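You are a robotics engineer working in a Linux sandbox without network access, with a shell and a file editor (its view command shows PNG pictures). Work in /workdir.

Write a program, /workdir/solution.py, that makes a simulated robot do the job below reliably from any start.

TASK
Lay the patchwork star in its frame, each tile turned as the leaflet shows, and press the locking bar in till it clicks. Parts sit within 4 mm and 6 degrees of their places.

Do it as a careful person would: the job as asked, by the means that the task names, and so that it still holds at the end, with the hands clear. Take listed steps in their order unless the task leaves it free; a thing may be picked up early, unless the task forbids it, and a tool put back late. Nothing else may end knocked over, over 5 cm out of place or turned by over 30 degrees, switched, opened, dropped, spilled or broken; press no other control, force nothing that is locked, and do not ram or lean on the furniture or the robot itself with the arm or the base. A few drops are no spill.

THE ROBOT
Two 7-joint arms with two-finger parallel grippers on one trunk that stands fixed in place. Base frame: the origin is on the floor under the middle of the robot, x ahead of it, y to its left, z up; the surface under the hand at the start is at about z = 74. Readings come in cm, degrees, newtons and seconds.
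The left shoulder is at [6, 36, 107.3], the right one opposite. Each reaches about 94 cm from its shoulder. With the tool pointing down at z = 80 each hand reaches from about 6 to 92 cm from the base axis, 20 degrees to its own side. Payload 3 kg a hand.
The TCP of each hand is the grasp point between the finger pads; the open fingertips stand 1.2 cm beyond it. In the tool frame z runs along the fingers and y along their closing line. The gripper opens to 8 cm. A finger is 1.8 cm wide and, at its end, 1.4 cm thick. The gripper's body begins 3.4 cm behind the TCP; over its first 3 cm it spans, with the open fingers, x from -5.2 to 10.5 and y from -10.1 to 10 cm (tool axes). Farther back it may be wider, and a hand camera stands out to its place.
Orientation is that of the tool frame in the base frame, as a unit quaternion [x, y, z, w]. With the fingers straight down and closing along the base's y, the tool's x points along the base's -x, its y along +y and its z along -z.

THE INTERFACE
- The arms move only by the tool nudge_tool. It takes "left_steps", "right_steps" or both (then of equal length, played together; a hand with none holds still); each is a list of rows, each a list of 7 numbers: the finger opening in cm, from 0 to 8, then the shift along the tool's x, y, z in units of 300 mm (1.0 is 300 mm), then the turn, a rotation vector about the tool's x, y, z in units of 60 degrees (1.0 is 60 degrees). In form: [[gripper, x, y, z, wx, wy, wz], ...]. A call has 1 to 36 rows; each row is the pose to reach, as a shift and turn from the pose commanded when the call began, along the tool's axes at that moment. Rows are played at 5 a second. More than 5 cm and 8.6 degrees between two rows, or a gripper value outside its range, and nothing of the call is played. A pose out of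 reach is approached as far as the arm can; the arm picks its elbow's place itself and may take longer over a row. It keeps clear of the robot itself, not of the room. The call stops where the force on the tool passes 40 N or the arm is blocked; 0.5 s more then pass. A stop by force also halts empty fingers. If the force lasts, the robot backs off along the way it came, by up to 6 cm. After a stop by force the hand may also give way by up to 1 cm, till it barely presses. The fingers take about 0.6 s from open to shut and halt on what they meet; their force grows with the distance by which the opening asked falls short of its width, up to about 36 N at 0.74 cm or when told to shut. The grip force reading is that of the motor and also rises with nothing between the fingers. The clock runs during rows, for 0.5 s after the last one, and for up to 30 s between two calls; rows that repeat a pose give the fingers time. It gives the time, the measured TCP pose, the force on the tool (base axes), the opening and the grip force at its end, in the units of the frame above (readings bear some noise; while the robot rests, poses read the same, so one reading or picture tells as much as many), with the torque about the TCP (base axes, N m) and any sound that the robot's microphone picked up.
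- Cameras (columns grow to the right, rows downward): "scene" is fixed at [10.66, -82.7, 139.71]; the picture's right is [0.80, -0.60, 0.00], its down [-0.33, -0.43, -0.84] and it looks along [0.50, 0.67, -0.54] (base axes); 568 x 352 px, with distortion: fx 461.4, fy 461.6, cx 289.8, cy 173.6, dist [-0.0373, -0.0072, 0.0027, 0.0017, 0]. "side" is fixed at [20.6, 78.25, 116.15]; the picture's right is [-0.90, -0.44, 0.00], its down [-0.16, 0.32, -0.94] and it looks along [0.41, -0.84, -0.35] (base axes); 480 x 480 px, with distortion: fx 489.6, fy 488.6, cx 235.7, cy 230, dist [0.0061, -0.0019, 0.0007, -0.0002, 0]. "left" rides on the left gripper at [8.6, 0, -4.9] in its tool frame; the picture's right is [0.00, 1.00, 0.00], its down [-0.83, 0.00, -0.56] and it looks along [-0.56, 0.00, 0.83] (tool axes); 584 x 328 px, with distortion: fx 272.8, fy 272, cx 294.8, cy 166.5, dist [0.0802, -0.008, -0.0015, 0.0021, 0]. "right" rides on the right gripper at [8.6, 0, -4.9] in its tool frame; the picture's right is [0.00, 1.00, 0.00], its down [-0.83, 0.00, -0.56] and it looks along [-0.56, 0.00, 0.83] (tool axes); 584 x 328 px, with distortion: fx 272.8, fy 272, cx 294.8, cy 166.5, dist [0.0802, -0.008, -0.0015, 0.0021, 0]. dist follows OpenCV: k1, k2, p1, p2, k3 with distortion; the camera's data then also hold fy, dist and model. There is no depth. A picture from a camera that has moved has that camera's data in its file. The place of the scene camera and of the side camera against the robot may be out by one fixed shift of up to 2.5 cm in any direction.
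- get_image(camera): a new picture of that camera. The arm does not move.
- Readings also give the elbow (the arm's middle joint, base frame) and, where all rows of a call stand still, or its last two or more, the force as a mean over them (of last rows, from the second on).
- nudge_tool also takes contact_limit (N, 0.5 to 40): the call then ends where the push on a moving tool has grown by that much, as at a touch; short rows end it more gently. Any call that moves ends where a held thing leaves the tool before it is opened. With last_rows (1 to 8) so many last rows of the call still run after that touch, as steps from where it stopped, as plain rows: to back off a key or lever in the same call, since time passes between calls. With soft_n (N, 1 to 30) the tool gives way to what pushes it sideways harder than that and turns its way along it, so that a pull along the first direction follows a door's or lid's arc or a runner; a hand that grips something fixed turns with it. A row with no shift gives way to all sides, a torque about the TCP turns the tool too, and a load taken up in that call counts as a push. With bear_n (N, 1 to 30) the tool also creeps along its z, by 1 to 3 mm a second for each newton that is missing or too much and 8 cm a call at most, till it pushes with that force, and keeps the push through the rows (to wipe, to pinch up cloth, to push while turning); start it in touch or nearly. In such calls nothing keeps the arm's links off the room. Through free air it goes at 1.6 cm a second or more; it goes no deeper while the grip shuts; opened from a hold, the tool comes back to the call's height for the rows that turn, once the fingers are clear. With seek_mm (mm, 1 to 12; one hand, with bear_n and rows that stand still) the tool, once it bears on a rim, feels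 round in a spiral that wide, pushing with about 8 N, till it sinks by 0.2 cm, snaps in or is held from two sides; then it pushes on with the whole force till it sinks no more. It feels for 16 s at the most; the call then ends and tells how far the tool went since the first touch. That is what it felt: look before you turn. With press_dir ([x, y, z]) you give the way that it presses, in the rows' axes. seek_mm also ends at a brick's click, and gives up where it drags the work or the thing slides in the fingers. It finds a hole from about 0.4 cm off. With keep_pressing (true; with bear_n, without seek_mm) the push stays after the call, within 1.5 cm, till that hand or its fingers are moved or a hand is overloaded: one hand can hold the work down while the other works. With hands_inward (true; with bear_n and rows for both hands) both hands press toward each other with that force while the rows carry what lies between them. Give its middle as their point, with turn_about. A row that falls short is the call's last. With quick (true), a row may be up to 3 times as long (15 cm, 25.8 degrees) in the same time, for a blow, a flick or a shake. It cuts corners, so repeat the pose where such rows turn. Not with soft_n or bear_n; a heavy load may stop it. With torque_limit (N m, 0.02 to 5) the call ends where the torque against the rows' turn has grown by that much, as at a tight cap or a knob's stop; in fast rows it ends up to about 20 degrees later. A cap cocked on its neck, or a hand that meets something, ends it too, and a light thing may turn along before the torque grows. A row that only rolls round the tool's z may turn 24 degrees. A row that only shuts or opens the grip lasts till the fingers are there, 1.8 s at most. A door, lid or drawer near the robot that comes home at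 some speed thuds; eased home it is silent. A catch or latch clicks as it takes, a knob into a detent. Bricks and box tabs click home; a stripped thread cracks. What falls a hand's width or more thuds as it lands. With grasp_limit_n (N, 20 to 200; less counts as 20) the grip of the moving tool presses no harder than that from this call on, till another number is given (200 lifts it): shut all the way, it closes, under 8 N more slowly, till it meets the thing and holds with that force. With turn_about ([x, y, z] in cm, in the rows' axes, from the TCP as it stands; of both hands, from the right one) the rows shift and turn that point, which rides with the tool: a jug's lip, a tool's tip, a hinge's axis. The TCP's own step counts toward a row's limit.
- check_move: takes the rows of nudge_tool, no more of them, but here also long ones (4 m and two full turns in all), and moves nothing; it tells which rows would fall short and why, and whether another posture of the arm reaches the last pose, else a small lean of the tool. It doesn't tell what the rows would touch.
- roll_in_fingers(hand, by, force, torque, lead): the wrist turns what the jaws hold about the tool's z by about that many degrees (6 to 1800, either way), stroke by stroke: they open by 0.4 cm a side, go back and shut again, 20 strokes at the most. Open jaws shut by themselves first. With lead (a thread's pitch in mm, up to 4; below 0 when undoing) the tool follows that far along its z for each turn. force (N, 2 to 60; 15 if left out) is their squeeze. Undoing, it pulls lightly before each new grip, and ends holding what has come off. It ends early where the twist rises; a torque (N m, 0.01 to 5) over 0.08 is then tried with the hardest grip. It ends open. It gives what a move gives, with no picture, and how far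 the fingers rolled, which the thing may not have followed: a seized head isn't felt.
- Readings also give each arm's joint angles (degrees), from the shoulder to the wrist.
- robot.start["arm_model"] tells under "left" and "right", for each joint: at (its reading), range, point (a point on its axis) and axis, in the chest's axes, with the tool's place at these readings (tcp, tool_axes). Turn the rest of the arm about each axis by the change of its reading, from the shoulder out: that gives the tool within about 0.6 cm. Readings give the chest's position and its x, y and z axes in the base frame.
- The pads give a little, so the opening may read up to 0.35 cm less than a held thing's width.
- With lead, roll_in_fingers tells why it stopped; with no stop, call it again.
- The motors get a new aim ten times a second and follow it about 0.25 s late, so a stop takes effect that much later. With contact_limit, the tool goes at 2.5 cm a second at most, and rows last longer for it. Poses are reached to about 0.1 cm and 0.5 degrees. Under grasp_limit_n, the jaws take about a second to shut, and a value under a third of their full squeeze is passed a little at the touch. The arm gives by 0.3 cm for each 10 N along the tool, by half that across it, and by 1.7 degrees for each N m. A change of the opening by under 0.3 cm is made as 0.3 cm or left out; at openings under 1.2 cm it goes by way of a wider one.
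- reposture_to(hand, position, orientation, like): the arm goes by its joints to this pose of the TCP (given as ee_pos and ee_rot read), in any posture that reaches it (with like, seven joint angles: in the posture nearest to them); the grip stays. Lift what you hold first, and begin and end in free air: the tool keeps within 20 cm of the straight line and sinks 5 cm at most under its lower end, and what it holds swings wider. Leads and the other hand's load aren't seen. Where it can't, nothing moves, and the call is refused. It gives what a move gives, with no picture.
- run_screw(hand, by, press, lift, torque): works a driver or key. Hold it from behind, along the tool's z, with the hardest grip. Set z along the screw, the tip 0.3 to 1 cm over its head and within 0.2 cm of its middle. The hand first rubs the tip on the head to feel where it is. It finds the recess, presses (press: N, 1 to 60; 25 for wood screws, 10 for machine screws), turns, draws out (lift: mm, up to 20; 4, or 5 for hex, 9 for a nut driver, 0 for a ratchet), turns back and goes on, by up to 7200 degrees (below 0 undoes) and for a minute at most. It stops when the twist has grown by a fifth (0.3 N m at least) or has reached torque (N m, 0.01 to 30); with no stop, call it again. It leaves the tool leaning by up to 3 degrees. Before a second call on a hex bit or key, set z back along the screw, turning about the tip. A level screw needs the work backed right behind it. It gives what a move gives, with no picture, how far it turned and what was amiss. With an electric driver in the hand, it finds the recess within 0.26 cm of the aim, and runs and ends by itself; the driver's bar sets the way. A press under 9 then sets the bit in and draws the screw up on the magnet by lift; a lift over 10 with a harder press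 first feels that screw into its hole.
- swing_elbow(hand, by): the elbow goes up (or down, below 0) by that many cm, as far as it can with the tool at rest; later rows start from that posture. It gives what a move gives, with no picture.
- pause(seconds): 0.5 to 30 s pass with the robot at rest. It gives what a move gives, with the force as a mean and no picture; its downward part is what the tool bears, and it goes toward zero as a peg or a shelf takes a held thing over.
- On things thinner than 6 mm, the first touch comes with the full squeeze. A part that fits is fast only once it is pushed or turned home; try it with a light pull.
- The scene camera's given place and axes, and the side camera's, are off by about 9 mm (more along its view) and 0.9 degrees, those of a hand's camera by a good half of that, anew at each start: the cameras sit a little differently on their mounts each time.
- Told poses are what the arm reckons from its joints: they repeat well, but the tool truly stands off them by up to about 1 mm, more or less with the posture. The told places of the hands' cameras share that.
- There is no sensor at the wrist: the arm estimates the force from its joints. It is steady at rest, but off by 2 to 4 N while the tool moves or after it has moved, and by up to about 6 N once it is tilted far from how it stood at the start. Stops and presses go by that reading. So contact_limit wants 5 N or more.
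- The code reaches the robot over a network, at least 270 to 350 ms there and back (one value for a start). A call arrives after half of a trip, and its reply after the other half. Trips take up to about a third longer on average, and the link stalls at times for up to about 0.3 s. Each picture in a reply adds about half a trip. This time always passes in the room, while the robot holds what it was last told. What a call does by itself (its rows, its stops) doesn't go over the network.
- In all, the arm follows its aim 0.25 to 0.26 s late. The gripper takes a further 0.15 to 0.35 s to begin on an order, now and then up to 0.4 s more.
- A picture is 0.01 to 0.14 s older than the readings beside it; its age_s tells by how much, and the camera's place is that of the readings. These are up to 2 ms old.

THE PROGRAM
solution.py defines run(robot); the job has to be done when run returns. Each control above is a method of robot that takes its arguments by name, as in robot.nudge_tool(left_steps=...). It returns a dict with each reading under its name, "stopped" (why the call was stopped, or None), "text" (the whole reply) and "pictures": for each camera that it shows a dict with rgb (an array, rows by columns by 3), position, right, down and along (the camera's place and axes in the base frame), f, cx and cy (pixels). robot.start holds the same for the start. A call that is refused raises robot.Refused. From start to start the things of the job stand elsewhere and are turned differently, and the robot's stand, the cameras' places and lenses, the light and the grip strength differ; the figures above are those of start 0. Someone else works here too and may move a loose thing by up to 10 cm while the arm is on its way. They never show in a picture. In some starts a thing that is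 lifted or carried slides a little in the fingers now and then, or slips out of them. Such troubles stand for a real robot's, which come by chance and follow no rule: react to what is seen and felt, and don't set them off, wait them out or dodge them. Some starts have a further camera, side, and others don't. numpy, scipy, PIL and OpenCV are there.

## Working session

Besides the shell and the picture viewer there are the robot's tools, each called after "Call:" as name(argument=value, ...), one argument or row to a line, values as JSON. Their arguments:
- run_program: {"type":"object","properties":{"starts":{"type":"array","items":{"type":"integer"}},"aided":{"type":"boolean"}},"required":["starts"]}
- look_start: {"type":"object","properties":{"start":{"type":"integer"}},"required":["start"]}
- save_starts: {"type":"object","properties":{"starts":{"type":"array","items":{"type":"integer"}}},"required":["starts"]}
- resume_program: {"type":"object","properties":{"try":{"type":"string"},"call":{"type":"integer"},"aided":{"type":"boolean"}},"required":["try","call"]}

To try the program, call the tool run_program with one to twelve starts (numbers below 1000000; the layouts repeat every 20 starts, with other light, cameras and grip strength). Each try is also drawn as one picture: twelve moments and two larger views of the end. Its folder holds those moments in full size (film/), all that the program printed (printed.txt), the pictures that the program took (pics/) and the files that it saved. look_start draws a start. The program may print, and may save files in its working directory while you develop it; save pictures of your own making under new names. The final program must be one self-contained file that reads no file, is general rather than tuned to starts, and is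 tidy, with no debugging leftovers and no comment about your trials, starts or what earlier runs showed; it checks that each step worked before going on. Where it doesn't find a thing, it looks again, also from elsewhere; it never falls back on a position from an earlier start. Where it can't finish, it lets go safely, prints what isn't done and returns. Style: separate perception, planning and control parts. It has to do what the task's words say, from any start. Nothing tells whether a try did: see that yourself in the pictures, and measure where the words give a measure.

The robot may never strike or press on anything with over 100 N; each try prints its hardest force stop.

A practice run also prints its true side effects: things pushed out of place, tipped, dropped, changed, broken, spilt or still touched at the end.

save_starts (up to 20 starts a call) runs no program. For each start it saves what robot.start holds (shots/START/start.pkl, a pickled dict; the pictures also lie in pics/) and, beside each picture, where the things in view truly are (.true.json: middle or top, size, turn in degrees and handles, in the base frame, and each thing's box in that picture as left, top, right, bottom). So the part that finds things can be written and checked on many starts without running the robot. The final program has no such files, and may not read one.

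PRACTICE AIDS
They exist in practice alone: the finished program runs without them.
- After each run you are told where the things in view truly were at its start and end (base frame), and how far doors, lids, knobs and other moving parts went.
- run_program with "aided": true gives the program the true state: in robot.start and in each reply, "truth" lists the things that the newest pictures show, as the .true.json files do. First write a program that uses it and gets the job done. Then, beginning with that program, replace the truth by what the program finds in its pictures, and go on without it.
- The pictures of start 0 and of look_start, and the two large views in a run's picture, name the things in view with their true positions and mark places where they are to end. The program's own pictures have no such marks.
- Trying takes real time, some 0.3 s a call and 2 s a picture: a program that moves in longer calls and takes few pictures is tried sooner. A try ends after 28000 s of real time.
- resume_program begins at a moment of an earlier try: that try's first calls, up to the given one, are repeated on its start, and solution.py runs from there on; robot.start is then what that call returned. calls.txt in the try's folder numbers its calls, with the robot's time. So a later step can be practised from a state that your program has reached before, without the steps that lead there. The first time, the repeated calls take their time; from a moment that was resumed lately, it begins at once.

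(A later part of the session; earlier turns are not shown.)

```bash
cd /workdir && cat dev/src/32_tiles.py dev/src/34_frame.py dev/src/36_bar.py
```

```text
# =============================================================================
# Perception: tiles
# =============================================================================
@dataclass(eq=False)
class Tile:
    kind: str
    pose: np.ndarray
    half = TILE_HALF

    def box(self):
        return Box(self.pose, self.half)


def face_points(sign):
    """Points inside the tile's first (sign 1) or second (sign -1) triangle."""
    steps = np.linspace(-1.75, 1.75, 9)
    return np.array([(a, b, TILE_HALF[2]) for a in steps for b in steps if sign * (a + b) > 0.6])


FACE_POINTS = (face_points(1), face_points(-1))
SURROUND = np.array([rotation(Z, a) @ (2.6, b, TILE_HALF[2])
                     for a in (0, 90, 180, 270) for b in np.linspace(-1.8, 1.8, 7)])


def tile_edges(kind):
    """The edges of a tile's top, each rated by the colour that the view shows beside it."""
    def edges_of(view, p):
        corners = np.array([(1, -1, 1), (1, 1, 1), (-1, 1, 1), (-1, -1, 1)]) * TILE_HALF
        likeness = []
        for points, colour in zip(FACE_POINTS, TILE_COLOURS[kind]):
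            placed = apply(p, points)
            seen = view.shows(placed)
            if seen.sum() < 4:
                return []
            rgb = view.sample(view.project(placed[seen]))
            share = colour_shares(rgb, view.light * view.shade_at(p[:3, 3]))[colour]
            likeness.append(like_colour(np.median(rgb[share >= 0.8 * share.max()], axis=0)))
        edges = [Edge(corners[i], corners[(i + 1) % 4], inward, likeness[i // 2])
                 for i, inward in enumerate((-X, -Y, X, Y))]
        if kind != "plain":
            edges.append(Edge(corners[0], corners[2], -unit(X + Y), likeness[1]))
        return edges
    return edges_of


def print_match(view, kind, p, blockers=()):
    """How well a tile's top shows the colours of its kind; None if it is out of sight."""
    matches = []
    for points, colour in zip(FACE_POINTS, TILE_COLOURS[kind]):
        placed = apply(p, points)
        seen = view.shows(placed, blockers)
        if seen.sum() < 6:
            return None
        matches.append(view.colours_at(placed[seen], view.shade_at(p[:3, 3]))[colour].mean())
    return min(matches)


def spot_tiles(view, xs, ys, top_z, blockers=()):
    """Rough places of tiles in one view, by matching their prints on a level plane."""
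    plan = Plan(xs, ys, top_z, 0.3)
    shares, seen = plan.shares(view, blockers)
    colours = ("cream", "teal", "magenta", "yellow")
    radius = np.hypot(*plan.stencil_axes(4.3, 0))
    filled = mean_under(np.max([shares[k] for k in colours], axis=0), radius < 2.0)
    cells = np.nonzero((filled > 0.5) & (mean_under(seen, radius < 2.7) > 0.9))
    patches = {k: np.lib.stride_tricks.sliding_window_view(np.pad(shares[k], len(radius) // 2), radius.shape)
               [cells].reshape(-1, radius.size) for k in colours}
    options, scores = [], []
    for yaw in range(0, 90, 10):
        a, b = (c.ravel() for c in plan.stencil_axes(4.3, yaw))
        size = np.maximum(abs(a), abs(b))
        halves = [(size < 2.05) & (d > 0.2) for d in (a + b, b - a, -a - b, a - b)]
        stencils = np.array(halves + [(size > 2.35) & (size < 3.0)], np.float32).T
        means = {k: (patches[k] @ stencils / stencils.sum(0)).T for k in colours}
        for kind, (first, second) in TILE_COLOURS.items():
            around = (means[first][4] + means[second][4]) / 2
            for quarter in range(1 if kind == "plain" else 4):
                one, two = means[first][quarter], means[second][(quarter + 2) % 4]
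                scores.append((one + two) / 4 + np.minimum(one, two) / 2 - around)
                options.append((kind, yaw + 90 * quarter))
    best, choice, points = np.max(scores, axis=0), np.argmax(scores, axis=0), plan.points[cells]
    spots = []
    while best.max(initial=0) > 0.35:
        cell = np.argmax(best)
        kind, yaw = options[choice[cell]]
        spots.append(Tile(kind, level_pose(points[cell] - TILE_HALF[2] * Z, yaw)))
        best[np.linalg.norm(points - points[cell], axis=1) < 3.4] = 0
    return spots


def fit_tile(view, tile, spread=FREE, reaches=(0.8, 0.4, 0.15), blockers=()):
    return fit_edges([view], tile.pose, tile_edges(tile.kind), spread, reaches, blockers)


def shows_tile(view, p, blockers=()):
    """Whether a tile at this pose has its whole top in the picture and turned to the camera."""
    corners = apply(p, CUBE_CORNERS[1::2] * (TILE_HALF + [0.1, 0.1, 0]))
    return view.shows(corners, blockers).all() and unit(view.eye - p[:3, 3]) @ p[:3, 2] > 0.45


def confirms(view, kind, fit):
    """Whether edges and print bear out a loose tile; a plain one must stand out all round."""
    if kind == "plain" and view.colours_at(apply(fit.pose, SURROUND))["cream"].mean() > 0.3:
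        return False
    return (fit.support() >= 0.75 and fit.hits() >= 11
            and (print_match(view, kind, fit.pose) or 0) > 0.55)


def detect_tiles(view, xs, ys, top_z, blockers=()):
    """The tiles that one view shows whole, each with the fit of its edges."""
    found = []
    for spot in spot_tiles(view, xs, ys, top_z, blockers):
        fit = fit_tile(view, spot)
        if not confirms(view, spot.kind, fit):
            fit = fit_tile(view, Tile(spot.kind, fit.pose))
        if confirms(view, spot.kind, fit) and shows_tile(view, fit.pose):
            found.append((Tile(spot.kind, fit.pose), fit))
    return found


def turned_like(tile, p):
    """A tile's pose; of a plain tile's four equal poses, the one nearest to p."""
    turns = (0, 90, 180, 270) if tile.kind == "plain" else (0,)
    return min((tile.pose @ turn(Z, a) for a in turns), key=lambda q: separation(q, p)[1])


def squared(p, axis, direction):
    """The pose turned the least that lays one of its axes along a direction, either way."""
    own = p[:3, axis]
    swing = np.cross(own, direction * np.sign(own @ direction))
    angle = math.degrees(math.asin(min(np.linalg.norm(swing), 1.0)))
    return pose(p[:3, 3], rotation(unit(swing), angle) @ p[:3, :3])


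def held_tile_edges(kind):
    """The edges of a tile's top, and the outline of the felt sides that face the camera."""
    def edges_of(view, p):
        edges = tile_edges(kind)(view, p)
        for start, end, inward, normal, on_outline in box_edges(TILE_HALF, apply(inverse(p), view.eye)):
            if on_outline and not normal[2] and min(start[2], end[2]) < 0:
                likeness = like_face(view, p, np.linspace(start, end, 9)[1:-1] + 0.8 * inward)
                if likeness:
                    edges.append(Edge(start, end, inward, likeness))
        return edges
    return edges_of


def in_tool_axes(tool, spread):
    """Weights of a prior whose spreads are given in the tool's axes."""
    to_tool = np.kron(np.eye(2), tool[:3, :3].T)
    return to_tool.T @ stiffness(np.array(spread)) @ to_tool


def measure_held(view, kind, expected):
    """A tile's pose between the fingers, in the tool's axes; None if the view doesn't bear out any."""
    view, tool = view.unmasked(), view.tool
    flush = squared(expected, int(np.argmax(abs(expected[1, :2]))), Y)
    flush[1, 3] = 0.0

    def fit_from(start, spread=(0.4, 0.05, 0.3, 0.5, 6.0, 0.5), reaches=(0.5, 0.25, 0.12)):
        return fit_edges([view], tool @ start, held_tile_edges(kind), in_tool_axes(tool, spread), reaches)

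    best = fit_from(flush, reaches=(0.25, 0.12))
    x, _, z = (inverse(tool) @ best.pose - flush)[:3, 3]
    unmoved = abs(x) < 0.4 and abs(z) < 0.22 and separation(tool @ flush, best.pose)[1] < 5
    if unmoved and best.support() > 0.68 and best.hits() >= 13:
        return shift(x=x / 2) @ flush
    fits = [best] + [fit_from(shift(z=slid) @ turn(Y, swung) @ flush) for slid in (0, 0.5) for swung in (0, -12, 12)]
    if separation(flush, expected)[1] > 3:
        fits += [fit_from(blend(flush, expected, share), (0.5, 0.1, 0.4, 4.0, 6.0, 8.0)) for share in (0.5, 1.0)]
    best = max(fits, key=Fit.hits)
    return inverse(tool) @ best.pose if best.hits() >= 10 and best.support() > 0.6 else None
# =============================================================================
# Perception: frame, leaflet, mat, tray and rests
# =============================================================================
def frame_lines():
    """The top edges of the walls and the floor's open edge: (start, end, inward)."""
    near, inner, outer, top = FRAME_NEAR, FRAME_INNER, FRAME_OUTER, FRAME_WALL
    lines = [((outer, -outer, top), (outer, outer, top), -X),
             ((inner, -inner, top), (inner, inner, top), X),
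             ((near, -inner, 0), (near, 0, 0), X), ((near, 0, 0), (near, inner, 0), X)]
    for side in (-1, 1):
        for a, b in ((near, 0), (0, inner)):
            lines.append(((a, side * outer, top), (b, side * outer, top), -side * Y))
            lines.append(((a, side * inner, top), (b, side * inner, top), side * Y))
        lines.append(((near, side * inner, top), (near, side * outer, top), X))
    return [(np.array(a, float), np.array(b, float), inward) for a, b, inward in lines]


def hole_lines(y):
    """A hole's rim as a ring of short edges."""
    ring = [(HOLE_X, y, 0) + 1.04 * HOLE_RADIUS * rotation(Z, angle) @ X for angle in range(0, 361, 45)]
    return [(a, b, unit((a + b) / 2 - (HOLE_X, y, 0))) for a, b in zip(ring, ring[1:])]


def frame_edges(blockers):
    def edges_of(view, p):
        edges, lines = [], frame_lines()
        for y in (-PEG_X, PEG_X):
            if view.pixels_per_cm(apply(p, (HOLE_X, y, 0))) > 22:
                lines += hole_lines(y)
        for start, end, inward in lines:
            beside = np.linspace(start, end, 12)[1:-1] + 0.4 * inward
            likeness = like_face(view, p, beside, blockers)
            if likeness:
                edges.append(Edge(start, end, inward, likeness))
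        return edges
    return edges_of


def spot_frame(views, xs, ys, floor_z, blockers=()):
    """The frame's rough pose: a square of wood with the mat all round it."""
    plan = Plan(xs, ys, floor_z + FRAME_WALL / 2, 0.35)

    def stencils(a, b):
        beyond = np.maximum(np.maximum(a, abs(b)) - FRAME_OUTER, FRAME_NEAR - a)
        return (beyond < 0) & (beyond > -1.3), (beyond > 0.2) & (beyond < 1.6)

    score, p = plan.best_match(plan.mosaic(views, "beech", blockers), 17.0, np.arange(-30, 31, 2), stencils)
    return p @ shift(z=-FRAME_WALL / 2) if score > 0.45 else None


def fit_frame(views, start, spread=FLAT, reaches=(0.5, 0.25, 0.1), blockers=()):
    return fit_edges(views, start, frame_edges(blockers), spread, reaches, blockers)


def frame_contour(beyond, z):
    """Points along the frame's three walls, so far beyond their outer faces."""
    side = FRAME_OUTER + beyond
    return np.array([(*point, z) for t in np.linspace(-FRAME_INNER, FRAME_INNER, 20)
                     for point in ((side, t), (t, side), (t, -side))])


def shows_walls(views, p, blockers):
    """Whether the views show wood on the walls of a frame at this pose, and none outside them."""
    walls = apply(p, frame_contour((FRAME_INNER - FRAME_OUTER) / 2, FRAME_WALL))
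    outside = apply(p, frame_contour(1.0, -FRAME_BASE))
    blockers = [box.grown(0.3) for box in blockers]
    frame = [box.grown(0.4) for box in frame_boxes(p)]
    found, stray = [1.0], [0.0]
    for view in views:
        shares = view.colours_at(walls)
        found.extend(np.maximum(shares["beech"], shares["walnut"])[view.shows(walls, blockers)])
        stray.extend(view.colours_at(outside)["beech"][view.shows(outside, blockers + frame)])
    return np.mean(found) - np.mean(stray) > 0.65


def find_leaflet(views, xs, ys, table_z):
    """The leaflet's pose, from the foot line of its paper and then its side edges."""
    plan = Plan(xs, ys, table_z + MAT_THICKNESS, 0.5)
    half = LEAFLET_WIDTH / 2

    def stencils(a, b):
        before = (a < -0.5) & (a > -2.5) & (abs(b) < half)
        beside = (a > -0.5) & (a < 2.0) & (abs(b) > half + 0.5) & (abs(b) < half + 6)
        return (a > 0) & (a < 1.5) & (abs(b) < half), before | beside

    score, p = plan.best_match(plan.mosaic(views, "paper"), 28.0, np.arange(-20, 21, 2), stencils)
    if score < 0.45:
        return None

    def edges_of(view, _):
        up = rotation(Y, LEAFLET_LEAN) @ Z
        return [Edge(side * half * Y + low * up, side * half * Y + (low + 7) * up, -side * Y,
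                     like_share(view, "paper")) for side in (-1, 1) for low in (1, 8)]

    spread = np.array([0.5, 1.0, 0.02, 0.05, 0.05, 1.5])
    return fit_edges(views, p @ shift(x=0.7, z=-MAT_THICKNESS), edges_of, spread, (1.5, 0.6)).pose


def upright_box(patch, height, margin=0.0):
    """The box of a given height whose top is a patch."""
    return Box(patch[0] @ shift(z=-height / 2), np.append(patch[1] + margin, height / 2))


def find_mat(views, xs, ys, table_z, blockers=()):
    plan = Plan(xs, ys, table_z + MAT_THICKNESS, 0.25)
    patch = next(plan.patches(plan.mosaic(views, "mat", blockers, 50.0)[0], 0.6), None)
    return patch and upright_box(patch, MAT_THICKNESS)


def find_tray(views, xs, ys, table_z, blockers=()):
    plan = Plan(xs, ys, table_z + TRAY_HEIGHT / 2, 0.5)
    patch = next(plan.patches(plan.mosaic(views, "magenta", blockers)[0], 2.5), None)
    return patch and upright_box(patch, TRAY_HEIGHT, 1.2).moved(shift(z=TRAY_HEIGHT / 2))


def find_rests(views, mat, known):
    """The small blocks on the mat that are none of the known things: the bar's rests."""
    corners = mat.corners()
    xs, ys, zs = np.stack([corners.min(0), corners.max(0)], axis=1)
    plan = Plan(xs, ys, zs[1] + REST_HEIGHT, 0.2)
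    grey, seen = plan.mosaic(views, "mat", [box.grown(0.3) for box in known], 45.0)
    on_mat = (abs(apply(inverse(mat.pose), plan.points)) < mat.half - 0.6)[..., :2].all(-1)
    return [upright_box(patch, REST_HEIGHT, 0.1) for patch in plan.patches((1 - grey) * seen * on_mat, 0.3)
            if 0.45 < patch[1].min() and patch[1].max() < 2.2]


# =============================================================================
# Perception: the locking bar
# =============================================================================
UNSEEN_PEGS = 0.15   # the evidence for pegs on a side that no view shows


@dataclass(eq=False)
class Bar:
    pose: np.ndarray
    half = BAR_HALF

    def box(self):
        return Box(self.pose, self.half)

    def pegs(self):
        half = np.array([PEG_RADIUS, PEG_RADIUS, PEG_LENGTH / 2])
        return [Box(self.pose @ shift(x, 0, -BAR_HALF[2] - half[2]), half) for x in (-PEG_X, PEG_X)]

    def boxes(self):
        return [self.box()] + self.pegs()


def bar_edges(with_ridges):
    def edges_of(view, p):
        edges = []
        for start, end, inward, _, on_outline in box_edges(BAR_HALF, apply(inverse(p), view.eye)):
            parts = 2 if np.linalg.norm(end - start) > 5 else 1
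            stops = np.linspace(start, end, parts + 1)
            for a, b in zip(stops, stops[1:]):
                if on_outline:
                    edges.append(Edge(a, b, inward, like_share(view, "walnut")))
                elif with_ridges:
                    likeness = like_face(view, p, np.linspace(a, b, 9)[1:-1] + 0.35 * inward)
                    if likeness:
                        edges.append(Edge(a, b, inward, likeness))
        return edges
    return edges_of


def spot_bar(views, xs, ys, z, blockers=()):
    """The bar's rough place, taken to lie level: a strip of dark wood of its length."""
    plan = Plan(xs, ys, z, 0.35)

    def stencils(a, b):
        inside = (abs(a) < BAR_HALF[0]) & (abs(b) < 0.8)
        flanks = (abs(a) < BAR_HALF[0]) & (abs(b) > 2.2) & (abs(b) < 3.0)
        tips = (abs(a) > BAR_HALF[0] + 0.7) & (abs(a) < BAR_HALF[0] + 2.5) & (abs(b) < 1.5)
        return inside, flanks | tips

    score, p = plan.best_match(plan.mosaic(views, "walnut", blockers), 12.0, np.arange(-90, 90, 3), stencils)
    return p if score > 0.45 else None


def peg_points(p):
    """Points on the outer part of each peg's axis."""
    return [apply(p, [(x, 0, -BAR_HALF[2] - PEG_LENGTH * k) for k in (0.5, 0.75, 1.0)]) for x in (-PEG_X, PEG_X)]


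def peg_evidence(views, p, blockers=()):
    """How much the spots where the pegs would show differ from the same spots further along the bar."""
    body = [Box(p, BAR_HALF), *blockers]
    contrasts = [UNSEEN_PEGS]
    for view in views:
        for points in peg_points(p):
            trio = np.stack([points + k * 1.1 * p[:3, 0] for k in (0, -1, 1)])
            seen = view.shows(trio, body).all(0)
            if seen.any():
                peg, before, after = np.log(view.sample(view.project(trio[:, seen])) + 8.0)
                apart = np.minimum(np.linalg.norm(peg - before, axis=1), np.linalg.norm(peg - after, axis=1))
                contrasts.append(min(np.mean(apart - 0.5 * np.linalg.norm(before - after, axis=1)), 0.6))
    return np.mean(contrasts)


def fit_bar(views, start, spread, reaches=(0.3, 0.12), blockers=()):
    return fit_edges(views, start, bar_edges(True), spread, reaches, blockers)


def fit_rough_bar(views, rough, blockers):
    """The bar's fit from a rough place: first its outline, then its roll."""
    along = apply(rough, np.linspace(-X, X, 17) * BAR_HALF)
    views = [view for view in views if view.shows(along + 1.5 * Z, blockers).mean() > 0.5]
    outline = bar_edges(False)
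    coarse = fit_edges(views, rough, outline, np.array([1, 1, 1, 8, 8, 8.0]), (1.0, 0.6), blockers).pose
    rolled = [fit_edges(views, coarse @ turn(X, roll), outline, FREE, (0.5, 0.3), blockers).pose
              for roll in range(0, 180, 30)]
    return max((fit_bar(views, p, FREE, (0.3, 0.12), blockers) for p in [rough] + rolled), key=Fit.hits)


def locate_bar(views, starts, blockers=()):
    """The bar's best fit from some rough places, turned with its pegs where they show; None if it is poor."""
    best = max((fit_rough_bar(views, rough, blockers) for rough in starts), key=Fit.hits, default=None)
    if best is None or best.support() < 0.45 or best.hits() < 20:
        return None
    views = [sighting.view for sighting in best.sightings]
    sides = [best.pose @ turn(X, roll) for roll in (0, 90, 180, 270)]
    likeliest = max(sides, key=lambda p: peg_evidence(views, p, blockers) + 0.01 * p[2, 2])
    return fit_bar(views, likeliest, FREE, blockers=blockers)


def confirms_bar(view, fit):
    """Whether the edges and the dark wood between them bear out the bar."""
    along = apply(fit.pose, np.linspace(-X, X, 35) * BAR_HALF)
    seen = along[view.shows(along)]
    return (len(seen) > 2 and fit.hits() >= 6 and fit.support() > 0.5
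            and view.colours_at(seen)["walnut"].mean() > 0.5)


def between_fingers(held):
    """A bar's pose in the tool once the fingers have shut on two of its faces."""
    flush = squared(held, 1 + int(abs(held[1, 2]) > abs(held[1, 1])), Y)
    flush[1, 3] = 0.0
    return flush


def fit_presented_bar(view, expected, blockers):
    """The fit of a bar in the other hand; that hand's readings count for much unless the bar has slid."""
    steady = fit_bar([view], expected, np.array([0.3, 0.3, 0.15, 0.5, 0.5, 0.5]), (0.5, 0.25, 0.12), blockers)
    if steady.support() > 0.75:
        return steady
    slid = fit_bar([view], expected, np.array([0.5, 0.5, 0.5, 4.0, 4.0, 4.0]), (0.9, 0.5, 0.25, 0.12), blockers)
    return slid if slid.hits() > 1.2 * steady.hits() else steady


def measure_held_bar(view, expected):
    """The bar's pose between the fingers, in the tool's axes; only a clear slide changes its depth and pitch."""
    def fit_from(start, depth, pitch):
        weights = in_tool_axes(view.tool, (0.5, 0.1, depth, 0.3, pitch, 0.7))
        return fit_bar([view], view.tool @ start, weights, (0.5, 0.25, 0.1))

    steady = fit_from(expected, 0.03, 0.3)
    slid = max((fit_from(turn(Y, swung) @ expected, 0.15, 2.0) for swung in (0, -6, 6)), key=Fit.hits)
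    if slid.hits() > 1.25 * steady.hits() + 2:
        return between_fingers(inverse(view.tool) @ slid.pose)
    return shift(x=(inverse(view.tool) @ steady.pose - expected)[0, 3]) @ expected
```

```bash
cd /workdir && cat dev/src/37_calibration.py dev/src/38_scene.py dev/src/72_workplace.py
```

```text
# =============================================================================
# Perception: the cameras' seats, from tiles seen in many views
# =============================================================================
MOUNT_SPREAD = np.array([0.5, 0.5, 0.5, 0.6, 0.6, 0.6])


def gather_tiles(views, xs, ys, top_z, blockers):
    """Each tile that the views show, with all its sightings."""
    seen = [pair for view in views for pair in detect_tiles(view, xs, ys, top_z, blockers)]
    seen.sort(key=lambda pair: np.linalg.norm(pair[1].sightings[0].view.eye - pair[0].pose[:3, 3]))
    sightings = {}
    for tile, fit in seen:
        same = [known for known in sightings if np.linalg.norm((known.pose - tile.pose)[:2, 3]) < 3.3]
        if not same:
            sightings[tile] = fit.sightings
        elif same[0].kind == tile.kind:
            tile.pose = turned_like(tile, same[0].pose)
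            if abs(wrap(yaw_of(tile.pose) - yaw_of(same[0].pose))) < 12:
                sightings[same[0]] += fit_tile(fit.sightings[0].view, tile, reaches=(0.15,)).sightings
    return sightings


def adjust_bundle(sightings, cameras, table_z, levels):
    """Fit all tiles, the cameras' seats and the table's height together; gives that height.

    `levels` tells for the tiles that lie flat how high their middles are over the table.
    """
    tiles = list(sightings)
    priors = [level_pose(tile.pose[:3, 3], yaw_of(tile.pose)) for tile in tiles]
    size = 6 * (len(tiles) + len(cameras)) + 1
    blocks = {thing: np.arange(6 * k, 6 * k + 6) for k, thing in enumerate(tiles + cameras)}
    for width in (20.0, 10.0, 5.0, 3.0, 2.0, 1.5, 1.0, 1.0):
        normal, slope = np.zeros((size, size)), np.zeros(size)

        def add(columns, jacobian, weights, errors):
            normal[np.ix_(columns, columns)] += jacobian.T @ weights @ jacobian
            slope[columns] += jacobian.T @ weights @ errors

        add([-1], np.eye(1), np.eye(1), [table_z - TABLE_Z])
        for camera in cameras:
            add(blocks[camera], np.eye(6), stiffness(MOUNT_SPREAD), offset_from(np.eye(4), camera.correction))
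        for tile, prior in zip(tiles, priors):
            prior[2, 3] = table_z + levels.get(tile, MAT_THICKNESS + TILE_HALF[2])
            add(np.append(blocks[tile], -1), np.column_stack([np.eye(6), -np.eye(6)[2]]),
                stiffness(FLAT if tile in levels else FREE), offset_from(prior, tile.pose))
            for sighting in sightings[tile]:
                errors, by_tile, by_camera = sighting.errors(tile.pose)
                add(np.append(blocks[tile], blocks[sighting.view.camera]), np.hstack([by_tile, by_camera]),
                    np.diag(robust_weights(errors, width)), errors)
        step = -np.linalg.solve(normal, slope)
        table_z += step[-1]
        for tile in tiles:
            tile.pose = stepped(tile.pose, step[blocks[tile]])
        for camera in cameras:
            camera.correction = camera.correction @ stepped(np.eye(4), step[blocks[camera]])
    return table_z


def calibrate(sightings, cameras, table_z):
    """Adjust freely first, then again with the level tiles held to the mat or the table."""
    adjust_bundle(sightings, cameras, table_z, {})
    heights = {tile: tile.pose[2, 3] for tile in sightings if tilt_of(tile.pose) < 3.5}
    if not heights:
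        return table_z
    on_mat = np.percentile(list(heights.values()), 65)
    levels = {tile: TILE_HALF[2] + (MAT_THICKNESS if z > on_mat - 0.5 else 0.0)
              for tile, z in heights.items() if min(abs(z - on_mat), abs(z - on_mat + MAT_THICKNESS)) < 0.3}
    return adjust_bundle(sightings, cameras, on_mat - MAT_THICKNESS - TILE_HALF[2], levels)


# =============================================================================
# Perception: the scene as the pictures have shown it so far
# =============================================================================
SEARCH_XS, SEARCH_YS = (30.0, 105.0), (-80.0, 65.0)
TRACKING = np.array([0.6, 0.6, 0.3, 4.0, 4.0, 8.0])
FRAME_TRACKING = np.array([0.2, 0.2, 0.02, 0.05, 0.05, 0.6])
FRAME_FLOOR = Box.spanning((FRAME_NEAR, FRAME_INNER), (-FRAME_INNER, FRAME_INNER), (-FRAME_BASE, 0))


def window(point, radius):
    return (point[0] - radius, point[0] + radius), (point[1] - radius, point[1] + radius)


def slid_to(p, view, z):
    """A pose slid along the view's line of sight to a height."""
    way = p[:3, 3] - view.eye
    return shift(*(way * (z - p[2, 3]) / way[2])) @ p


class Scene:
    def __init__(self):
        self.table_z = TABLE_Z
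        self.frame = self.leaflet = self.mat = self.tray = self.bar = None
        self.rests = []
        self.loose = []
        self.laid = {}

    @property
    def tile_top_z(self):
        return self.table_z + MAT_THICKNESS + TILE_HEIGHT

    @property
    def floor_z(self):
        return self.table_z + MAT_THICKNESS + FRAME_BASE

    def laid_boxes(self):
        return [Box(self.frame @ p, TILE_HALF) for p in self.laid.values()]

    def leaflet_boxes(self):
        return [] if self.leaflet is None else leaflet_boxes(self.leaflet)

    def screens(self):
        """What hides the table from the cameras, and may itself look like tiles."""
        return self.leaflet_boxes() + self.laid_boxes()

    def blockers(self):
        bar = [] if self.bar is None else [self.bar.box().grown(0.2)]
        return self.screens() + bar + [tile.box() for tile in self.loose]

    def bar_screens(self):
        """What hides the bar; the dark gap beside the laid tiles passes for its wood and is left out too."""
        wider = [box.grown((0.35, 0.35, 0.2)) for box in self.screens()]
        return wider + [tile.box() for tile in self.loose]

    def room(self, without=None, more=()):
        """Everything that a hand has to keep clear of."""
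        boxes = [Box.spanning((0, 200), (-200, 200), (self.table_z - 10, self.table_z)), *self.rests, *more]
        boxes += [box for box in (self.mat, self.tray) if box is not None]
        boxes += [box.grown(0.6) for box in self.leaflet_boxes()]
        if self.frame is not None:
            boxes += frame_boxes(self.frame) + self.laid_boxes()
        if self.bar is not None:
            boxes += self.bar.pegs() if without is self.bar else self.bar.boxes()
        return Solids(boxes + [tile.box() for tile in self.loose if tile is not without])

    def ground(self, point, radius=0.0):
        """The height of the level surface under a disc; None where it spans a step."""
        for box, rim in ((FRAME_FLOOR.moved(self.frame), FRAME_OUTER - FRAME_INNER), (self.mat, 0.0)):
            beyond = (abs(apply(inverse(box.pose), point)) - box.half)[:2].max()
            if beyond <= -radius:
                return box.pose[2, 3] + box.half[2]
            if beyond < radius + rim:
                return None
        return self.table_z

    def find_frame(self, views):
        """Find the frame, near where it was if that is known; tells whether its edges bear it out."""
        before = self.frame
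        area = (SEARCH_XS, (-45, 45)) if before is None else window(before[:3, 3], 24.0)
        self.frame = spot_frame(views, *area, self.floor_z)
        if self.frame is not None:
            fit = fit_frame(views, self.frame, reaches=(1.0, 0.5, 0.25, 0.1), blockers=self.blockers())
            level = level_pose((*fit.pose[:2, 3], self.floor_z), yaw_of(fit.pose))
            self.frame = level if fit.hits(3.0) >= 16 and fit.support(3.0) > 0.55 else None
        found = self.frame is not None
        self.frame = self.frame if found else before
        return found

    def find_fixtures(self, views):
        """Find the frame, the leaflet, the mat and the tray; tells whether frame and mat are known."""
        if not self.find_frame(views):
            return False
        x, y = self.frame[:2, 3]
        leaflet = find_leaflet(views, (x + 8, x + 28), (y - 45, y + 45), self.table_z)
        self.leaflet = self.leaflet if leaflet is None else leaflet
        self.mat = find_mat(views, SEARCH_XS, SEARCH_YS, self.table_z, self.screens()) or self.mat
        self.tray = find_tray(views, SEARCH_XS, SEARCH_YS, self.table_z, self.screens()) or self.tray
        return self.mat is not None

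    def find_rests(self, views):
        self.rests = find_rests(views, self.mat, self.blockers() + frame_boxes(self.frame))

    def find_bar(self, views, xs=SEARCH_XS, ys=SEARCH_YS):
        """Find the bar on the table, in the frame or on the tiles; tells whether its whole pose is known."""
        heights = [self.table_z + 2.0] + ([self.floor_z + 1.4, self.floor_z + 2.6] if self.laid else [])
        spots = [p for p in (spot_bar(views, xs, ys, z, self.leaflet_boxes()) for z in heights) if p is not None]
        seat = bar_seats(self.frame)[0] @ shift(z=0.2)
        starts = spots + ([self.bar.pose] if self.bar else [])
        starts += [seat] if any(separation(p, seat)[0] < 3.0 for p in starts) else []
        fit = locate_bar(views, starts, self.bar_screens())
        self.bar = Bar(fit.pose) if fit else Bar(spots[0]) if spots else None
        return fit is not None

    def find_tiles(self, views, cameras):
        """Find the loose tiles in many views and, by them, the seats of the cameras."""
        sightings = gather_tiles(views, SEARCH_XS, SEARCH_YS, self.tile_top_z, self.screens())
        sightings = {tile: seen for tile, seen in sightings.items() if self.is_loose(tile, seen[0].view)}
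        if cameras:
            self.table_z = calibrate(sightings, cameras, self.table_z)
        self.loose = list(sightings)
        for tile in self.loose:
            if len(sightings[tile]) == 1 or not cameras:
                self.settle(tile, sightings[tile][0].view)

    def is_loose(self, tile, view):
        """Whether a tile that a view shows can lie like that, and is none of the laid ones."""
        if not -0.9 < tile.pose[2, 3] - TILE_HALF[2] - self.table_z < 6.0 or tilt_of(tile.pose) > 55:
            return False
        level = slid_to(tile.pose, view, self.floor_z + TILE_HALF[2])
        twins = [Tile(cell.kind, self.frame @ p) for cell, p in self.laid.items() if cell.kind == tile.kind]
        return not any(is_near(level, turned_like(twin, level), 1.2, 15.0) for twin in twins)

    def settle(self, tile, view):
        """One view leaves a tile's distance unsure: bring it to rest on what is under it."""
        middle = tile.pose[:3, 3]
        ground = self.ground(middle)
        if ground is not None and tilt_of(tile.pose) < 6 and abs(ground + TILE_HALF[2] - middle[2]) < 0.8:
            flat = level_pose(slid_to(tile.pose, view, ground + TILE_HALF[2])[:3, 3], yaw_of(tile.pose))
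            fit = fit_tile(view, Tile(tile.kind, flat), FLAT, (0.3, 0.15))
            if fit.support() > 0.85:
                tile.pose = fit.pose
                return
        corners = tile.box().corners()
        lowest = corners[np.argmin(corners[:, 2])]
        ground = self.ground(lowest, 0.6)
        if ground is not None and tilt_of(tile.pose) > 8 and abs(ground - lowest[2]) < 0.6:
            tile.pose = slid_to(tile.pose, view, middle[2] + ground - lowest[2])

    def track_tile(self, tile, view):
        """Bring a tile's pose up to date; False if the view doesn't show it there."""
        for spread in (FLAT, TRACKING) if tilt_of(tile.pose) < 0.5 else (TRACKING,):
            fit = fit_tile(view, tile, spread)
            if confirms(view, tile.kind, fit):
                tile.pose = fit.pose
                if spread is not FLAT:
                    self.settle(tile, view)
                return True
        return False

    def update_tiles(self, view, around, radius):
        """Bring the loose tiles near a point up to date with a view."""
        unseen, seen = [], []
        for tile in list(self.loose):
            near = np.linalg.norm((tile.pose[:3, 3] - around)[:2]) < radius
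            if not near or not shows_tile(view, tile.pose, self.screens()):
                unseen.append(tile)
            elif self.track_tile(tile, view):
                seen.append(tile)
            else:
                self.loose.remove(tile)
        known = self.screens() + [tile.box() for tile in seen]
        found = [tile for tile, _ in detect_tiles(view, *window(around, radius + 4), self.tile_top_z, known)]
        for tile in found + self.tiles_on_top(view):
            def distance(other):
                return np.linalg.norm((other.pose - tile.pose)[:3, 3])
            if not self.is_loose(tile, view) or any(distance(other) < 1.7 for other in seen):
                continue
            self.settle(tile, view)
            rivals = [other for other in unseen if other in self.loose
                      and (distance(other) < 3.0 or other.kind == tile.kind and self.missing(tile.kind) <= 0)]
            if rivals:
                self.loose.remove(min(rivals, key=distance))
            self.loose.append(tile)
            seen.append(tile)

    def tiles_on_top(self, view):
        """Missing tiles that have come to lie on the laid ones, or lean on them."""
        if not (self.laid and self.lacks_tiles()):
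            return []
        found = detect_tiles(view, *window(self.frame[:3, 3], FRAME_OUTER + 5), self.floor_z + 1.7 * TILE_HEIGHT)
        return [tile for tile, _ in found
                if self.missing(tile.kind) > 0 and tile.pose[2, 3] > self.floor_z + TILE_HALF[2] + 0.6]

    def missing(self, kind):
        """How many tiles of a kind are neither laid nor known to lie about."""
        return (sum(cell.kind == kind and cell not in self.laid for cell in CELLS)
                - sum(tile.kind == kind for tile in self.loose))

    def lacks_tiles(self):
        return any(self.missing(kind) > 0 for kind in TILE_COLOURS)

    def track_frame(self, views, usual=FRAME_TRACKING):
        """Refine the frame's pose; False if the views show that it isn't there any more."""
        start = level_pose((*self.frame[:2, 3], self.floor_z), yaw_of(self.frame))
        for spread, reaches in ((usual, (0.3, 0.12)), (FLAT, (1.0, 0.5, 0.25, 0.12))):
            fit = fit_frame(views, start, spread, reaches, self.blockers())
            if fit.tried() < 8:
                break
            if fit.support() > 0.6 and shows_walls(views, fit.pose, self.blockers()):
                self.frame = level_pose((*fit.pose[:2, 3], self.floor_z), yaw_of(fit.pose))
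                return True
        return (fit.tried() < 8 or fit.support() > 0.45) and shows_walls(views, start, self.blockers())

    def add_laid(self, cell, p):
        self.laid[cell] = p
        self.loose = [tile for tile in self.loose if separation(tile.pose, self.frame @ p)[0] > 1.7]

    def is_covered(self, cell, view):
        """Whether a loose tile hides some of a laid one from a view."""
        top = apply(self.frame @ self.laid[cell], np.concatenate(FACE_POINTS))
        return any(tile.box().grown(0.3).blocks(view.eye, top).any() for tile in self.loose)

    def take_back(self, first):
        """Count the laid tiles from a cell on as loose again."""
        for cell in CELLS[CELLS.index(first):]:
            if cell in self.laid:
                self.loose.append(Tile(cell.kind, self.frame @ self.laid.pop(cell)))

    def measure_laid(self, view, cell, expected):
        """A tile's pose in the frame, looked for near an expected one; None if it isn't there."""
        fit = fit_tile(view, Tile(cell.kind, self.frame @ expected), FLAT, (0.7, 0.3, 0.12))
        if fit.hits() >= 6 and (print_match(view, cell.kind, fit.pose) or 0) > 0.55:
            return inverse(self.frame) @ fit.pose
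        return None


# =============================================================================
# Control: moving about and looking round
# =============================================================================
SURVEY_HEIGHT = 30.0   # over the table; the fingers then pass above everything on it
SURVEY_STOPS = ((46, 12), (70, 16), (70, 42), (52, 40))
SEARCH_SHIFTS = ((0, 0), (-6, 7), (5, -7))
PARKING = (45, 45)
TOUCH = 10.0           # N; a move that isn't meant to meet anything ends at this push
DRAG_FORCE = 5.0
CARRYING_PACE = 2.5
CALIBRATION_VIEWS = ((0, -20, 22), (90, 12, 19), (0, 12, 19), (-90, 15, 19), (-170, 20, 21))


class Setback(Exception):
    """A step didn't work; the hand is empty and the step can be planned anew."""


class Lost(Setback):
    """A thing is not at hand, and the whole table has to be searched."""


class Tries:
    """The grips that were tried, so that others come first while the thing still lies there."""

    def __init__(self):
        self.tried = []

    def add(self, pick):
        self.tried.append((pick.side, pick.thing.pose, pick.grip))

    def count(self, pick):
        return sum(side == pick.side and is_near(p, pick.thing.pose, 1.5, 10.0) and is_near(grip, pick.grip, 0.1, 5.0)
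                   for side, p, grip in self.tried)


class Workplace:
    """Both arms and what they know of the scene."""

    def __init__(self, robot):
        self.arms = {side: Arm(robot, side) for side in OUTWARD}
        self.reaches = {side: arm.reach for side, arm in self.arms.items()}
        self.scene = Scene()
        self.tries = Tries()
        self.dragged_from = []
        self.searches = 0

    def overhead(self, side, place, lean=0.0):
        return tool_down((place[0], OUTWARD[side] * place[1], self.scene.table_z + SURVEY_HEIGHT), 0, lean)

    def is_parked(self, side):
        return separation(self.arms[side].aim, self.overhead(side, PARKING))[0] < 2.0

    def travel(self, arm, goal, opening=None, load=(), room=None, pace=ROW_LENGTH):
        """Take the hand, and the boxes that it carries, through free air; tells whether it got there."""
        hand = Solids(hand_boxes(max(arm.opening, opening or 0.0)) + list(load))
        path = find_route(arm.reach, hand, room or self.scene.room(), arm.aim, goal)
        return path is not None and arm.can_follow(path) and arm.fly(path, pace, opening)

    def park(self, side, room=None):
        arm, goal = self.arms[side], self.overhead(side, PARKING)
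        if self.is_parked(side) or self.travel(arm, goal, WIDE_OPEN, room=room):
            return
        arm.fly([shift(x=-3.0, y=3.0 * OUTWARD[side], z=8.0) @ arm.aim], pace=2.0)
        if not self.travel(arm, goal, WIDE_OPEN, room=room):
            arm.reposture(goal)

    @staticmethod
    def other(side):
        return "right" if side == "left" else "left"

    def use(self, side):
        """The arm of one side, with the other one out of its way."""
        self.park(self.other(side))
        return self.arms[side]

    def use_nearer(self, point):
        return self.use(min(self.arms, key=lambda side: np.linalg.norm(point - self.reaches[side].shoulder)))

    def withdraw(self):
        """Set down whatever a hand still holds, and take both hands away."""
        for side, arm in self.arms.items():
            if arm.gap > arm.opening + 0.3:
                arm.follow([shift(z=self.scene.table_z - arm.aim[2, 3]) @ arm.aim], pace=0.5, contact_limit=TOUCH)
                arm.set_jaws(min(arm.gap + 1.0, WIDE_OPEN))
                arm.rise(4.0)
            self.park(side)

    def approach(self, picks):
        """Bring a hand to hover over the first of the picks that it gets to."""
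        for pick in picks[:8]:
            self.tries.add(pick)
            if self.travel(self.use(pick.side), pick.hover, pick.opening):
                return pick
        raise Setback("the hand didn't get there")

    def look_at(self, arm, target, distance, leans=(12, 0, -12, -25), yaws=None):
        """A view of a point, turning the hand as little as it can; None if there is no way to get one."""
        if yaws is None:
            now = yaw_of(arm.aim @ turn(Y, 180))
            yaws = [now + turned for turned in (0, 30, -30, 60, -60, 90, -90, 135, -135)]
        poses = viewing_poses(arm.reach, self.scene.room(), target, distance, yaws, leans)
        for goal in itertools.islice(poses, 3):
            if self.travel(arm, goal, WIDE_OPEN):
                return arm.look()
        return None

    def overview(self, aside=(0, 0)):
        """Pictures of the whole table from both hands."""
        views = []
        for side in sorted(self.arms, key=self.is_parked):
            arm = self.use(side)
            for stop in SURVEY_STOPS:
                if self.travel(arm, self.overhead(side, np.add(stop, aside), 15), WIDE_OPEN):
                    views.append(arm.look())
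        return views

    def calibration_views(self, side):
        """Close views, from all round, of the thickest group of tiles on this arm's side."""
        arm = self.use(side)
        places = np.array([tile.pose[:3, 3] for tile in self.scene.loose])
        if not len(places):
            return []
        comfortable = np.array([58.0, 22.0 * OUTWARD[side], 0.0])
        grid = [comfortable + (x, y, self.scene.tile_top_z) for x in range(-6, 13, 3) for y in range(-12, 13, 3)]
        target = max(grid, key=lambda spot: ramp(np.linalg.norm(places - spot, axis=1), 14, 8).sum()
                     - 0.08 * np.linalg.norm((spot - comfortable)[:2]))
        views = [self.look_at(arm, target, distance, (lean, lean - 15, lean - 30),
                              [arm.reach.heading(target) + OUTWARD[side] * roll])
                 for roll, lean, distance in CALIBRATION_VIEWS]
        return [view for view in views if view is not None]

    def survey(self):
        """Find everything, and calibrate the hands' cameras on the tiles."""
        scene, views = self.scene, []
        for aside in SEARCH_SHIFTS:
            views += self.overview(aside)
            if scene.find_fixtures(views) and scene.leaflet is not None:
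                break
        if scene.frame is None or scene.mat is None:
            raise Setback("the frame was not found")
        scene.find_tiles(views, [])
        close = [view for side in sorted(self.arms, key=self.is_parked) for view in self.calibration_views(side)]
        scene.find_tiles(views + close, [arm.camera for arm in self.arms.values()])
        scene.find_fixtures(views)
        scene.track_frame(views + close)
        scene.find_bar(views)
        scene.find_rests(views)

    def search(self):
        """Look over the whole table again, each time from other places."""
        scene, views = self.scene, self.overview(SEARCH_SHIFTS[self.searches % len(SEARCH_SHIFTS)])
        self.searches += 1
        scene.find_frame(views)
        scene.find_tiles(views, [])
        scene.find_bar(views)

    def confirm_frame(self, arm, views, load=(), usual=FRAME_TRACKING):
        """Track the frame in some views; if they don't show it, look for it from high up and give False."""
        if self.scene.track_frame(views, usual):
            return True
        middle, high = self.scene.frame[:3, 3], []
        for aside in (8.0, -8.0):
            if self.travel(arm, viewing_pose(middle + aside * Y, 38.0, 0, 5), load=load, pace=CARRYING_PACE):
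                high.append(arm.look())
                for box in load:
                    high[-1].hide(box.moved(high[-1].tool), 0.5)
        self.scene.find_frame(high)
        return False

    def drag(self, things):
        """Draw one of some things that can't be gripped into the open, with shut fingers on its top."""
        for drag in itertools.islice(plan_drags(self.scene, self.reaches, things, self.dragged_from), 6):
            arm = self.use(drag.side)
            if self.travel(arm, shift(z=2.5) @ drag.tool, 0.0):
                arm.follow([drag.tool], pace=0.4, contact_limit=TOUCH)
                arm.bear(DRAG_FORCE)
                arm.bear(DRAG_FORCE, drag.way, contact_limit=1.5 * TOUCH)
                arm.rise(3.0)
                self.dragged_from.append(drag.thing.pose)
                drag.thing.pose = shift(*drag.way) @ drag.thing.pose
                return drag.thing
        raise Lost("no way was found to get hold of it")
```

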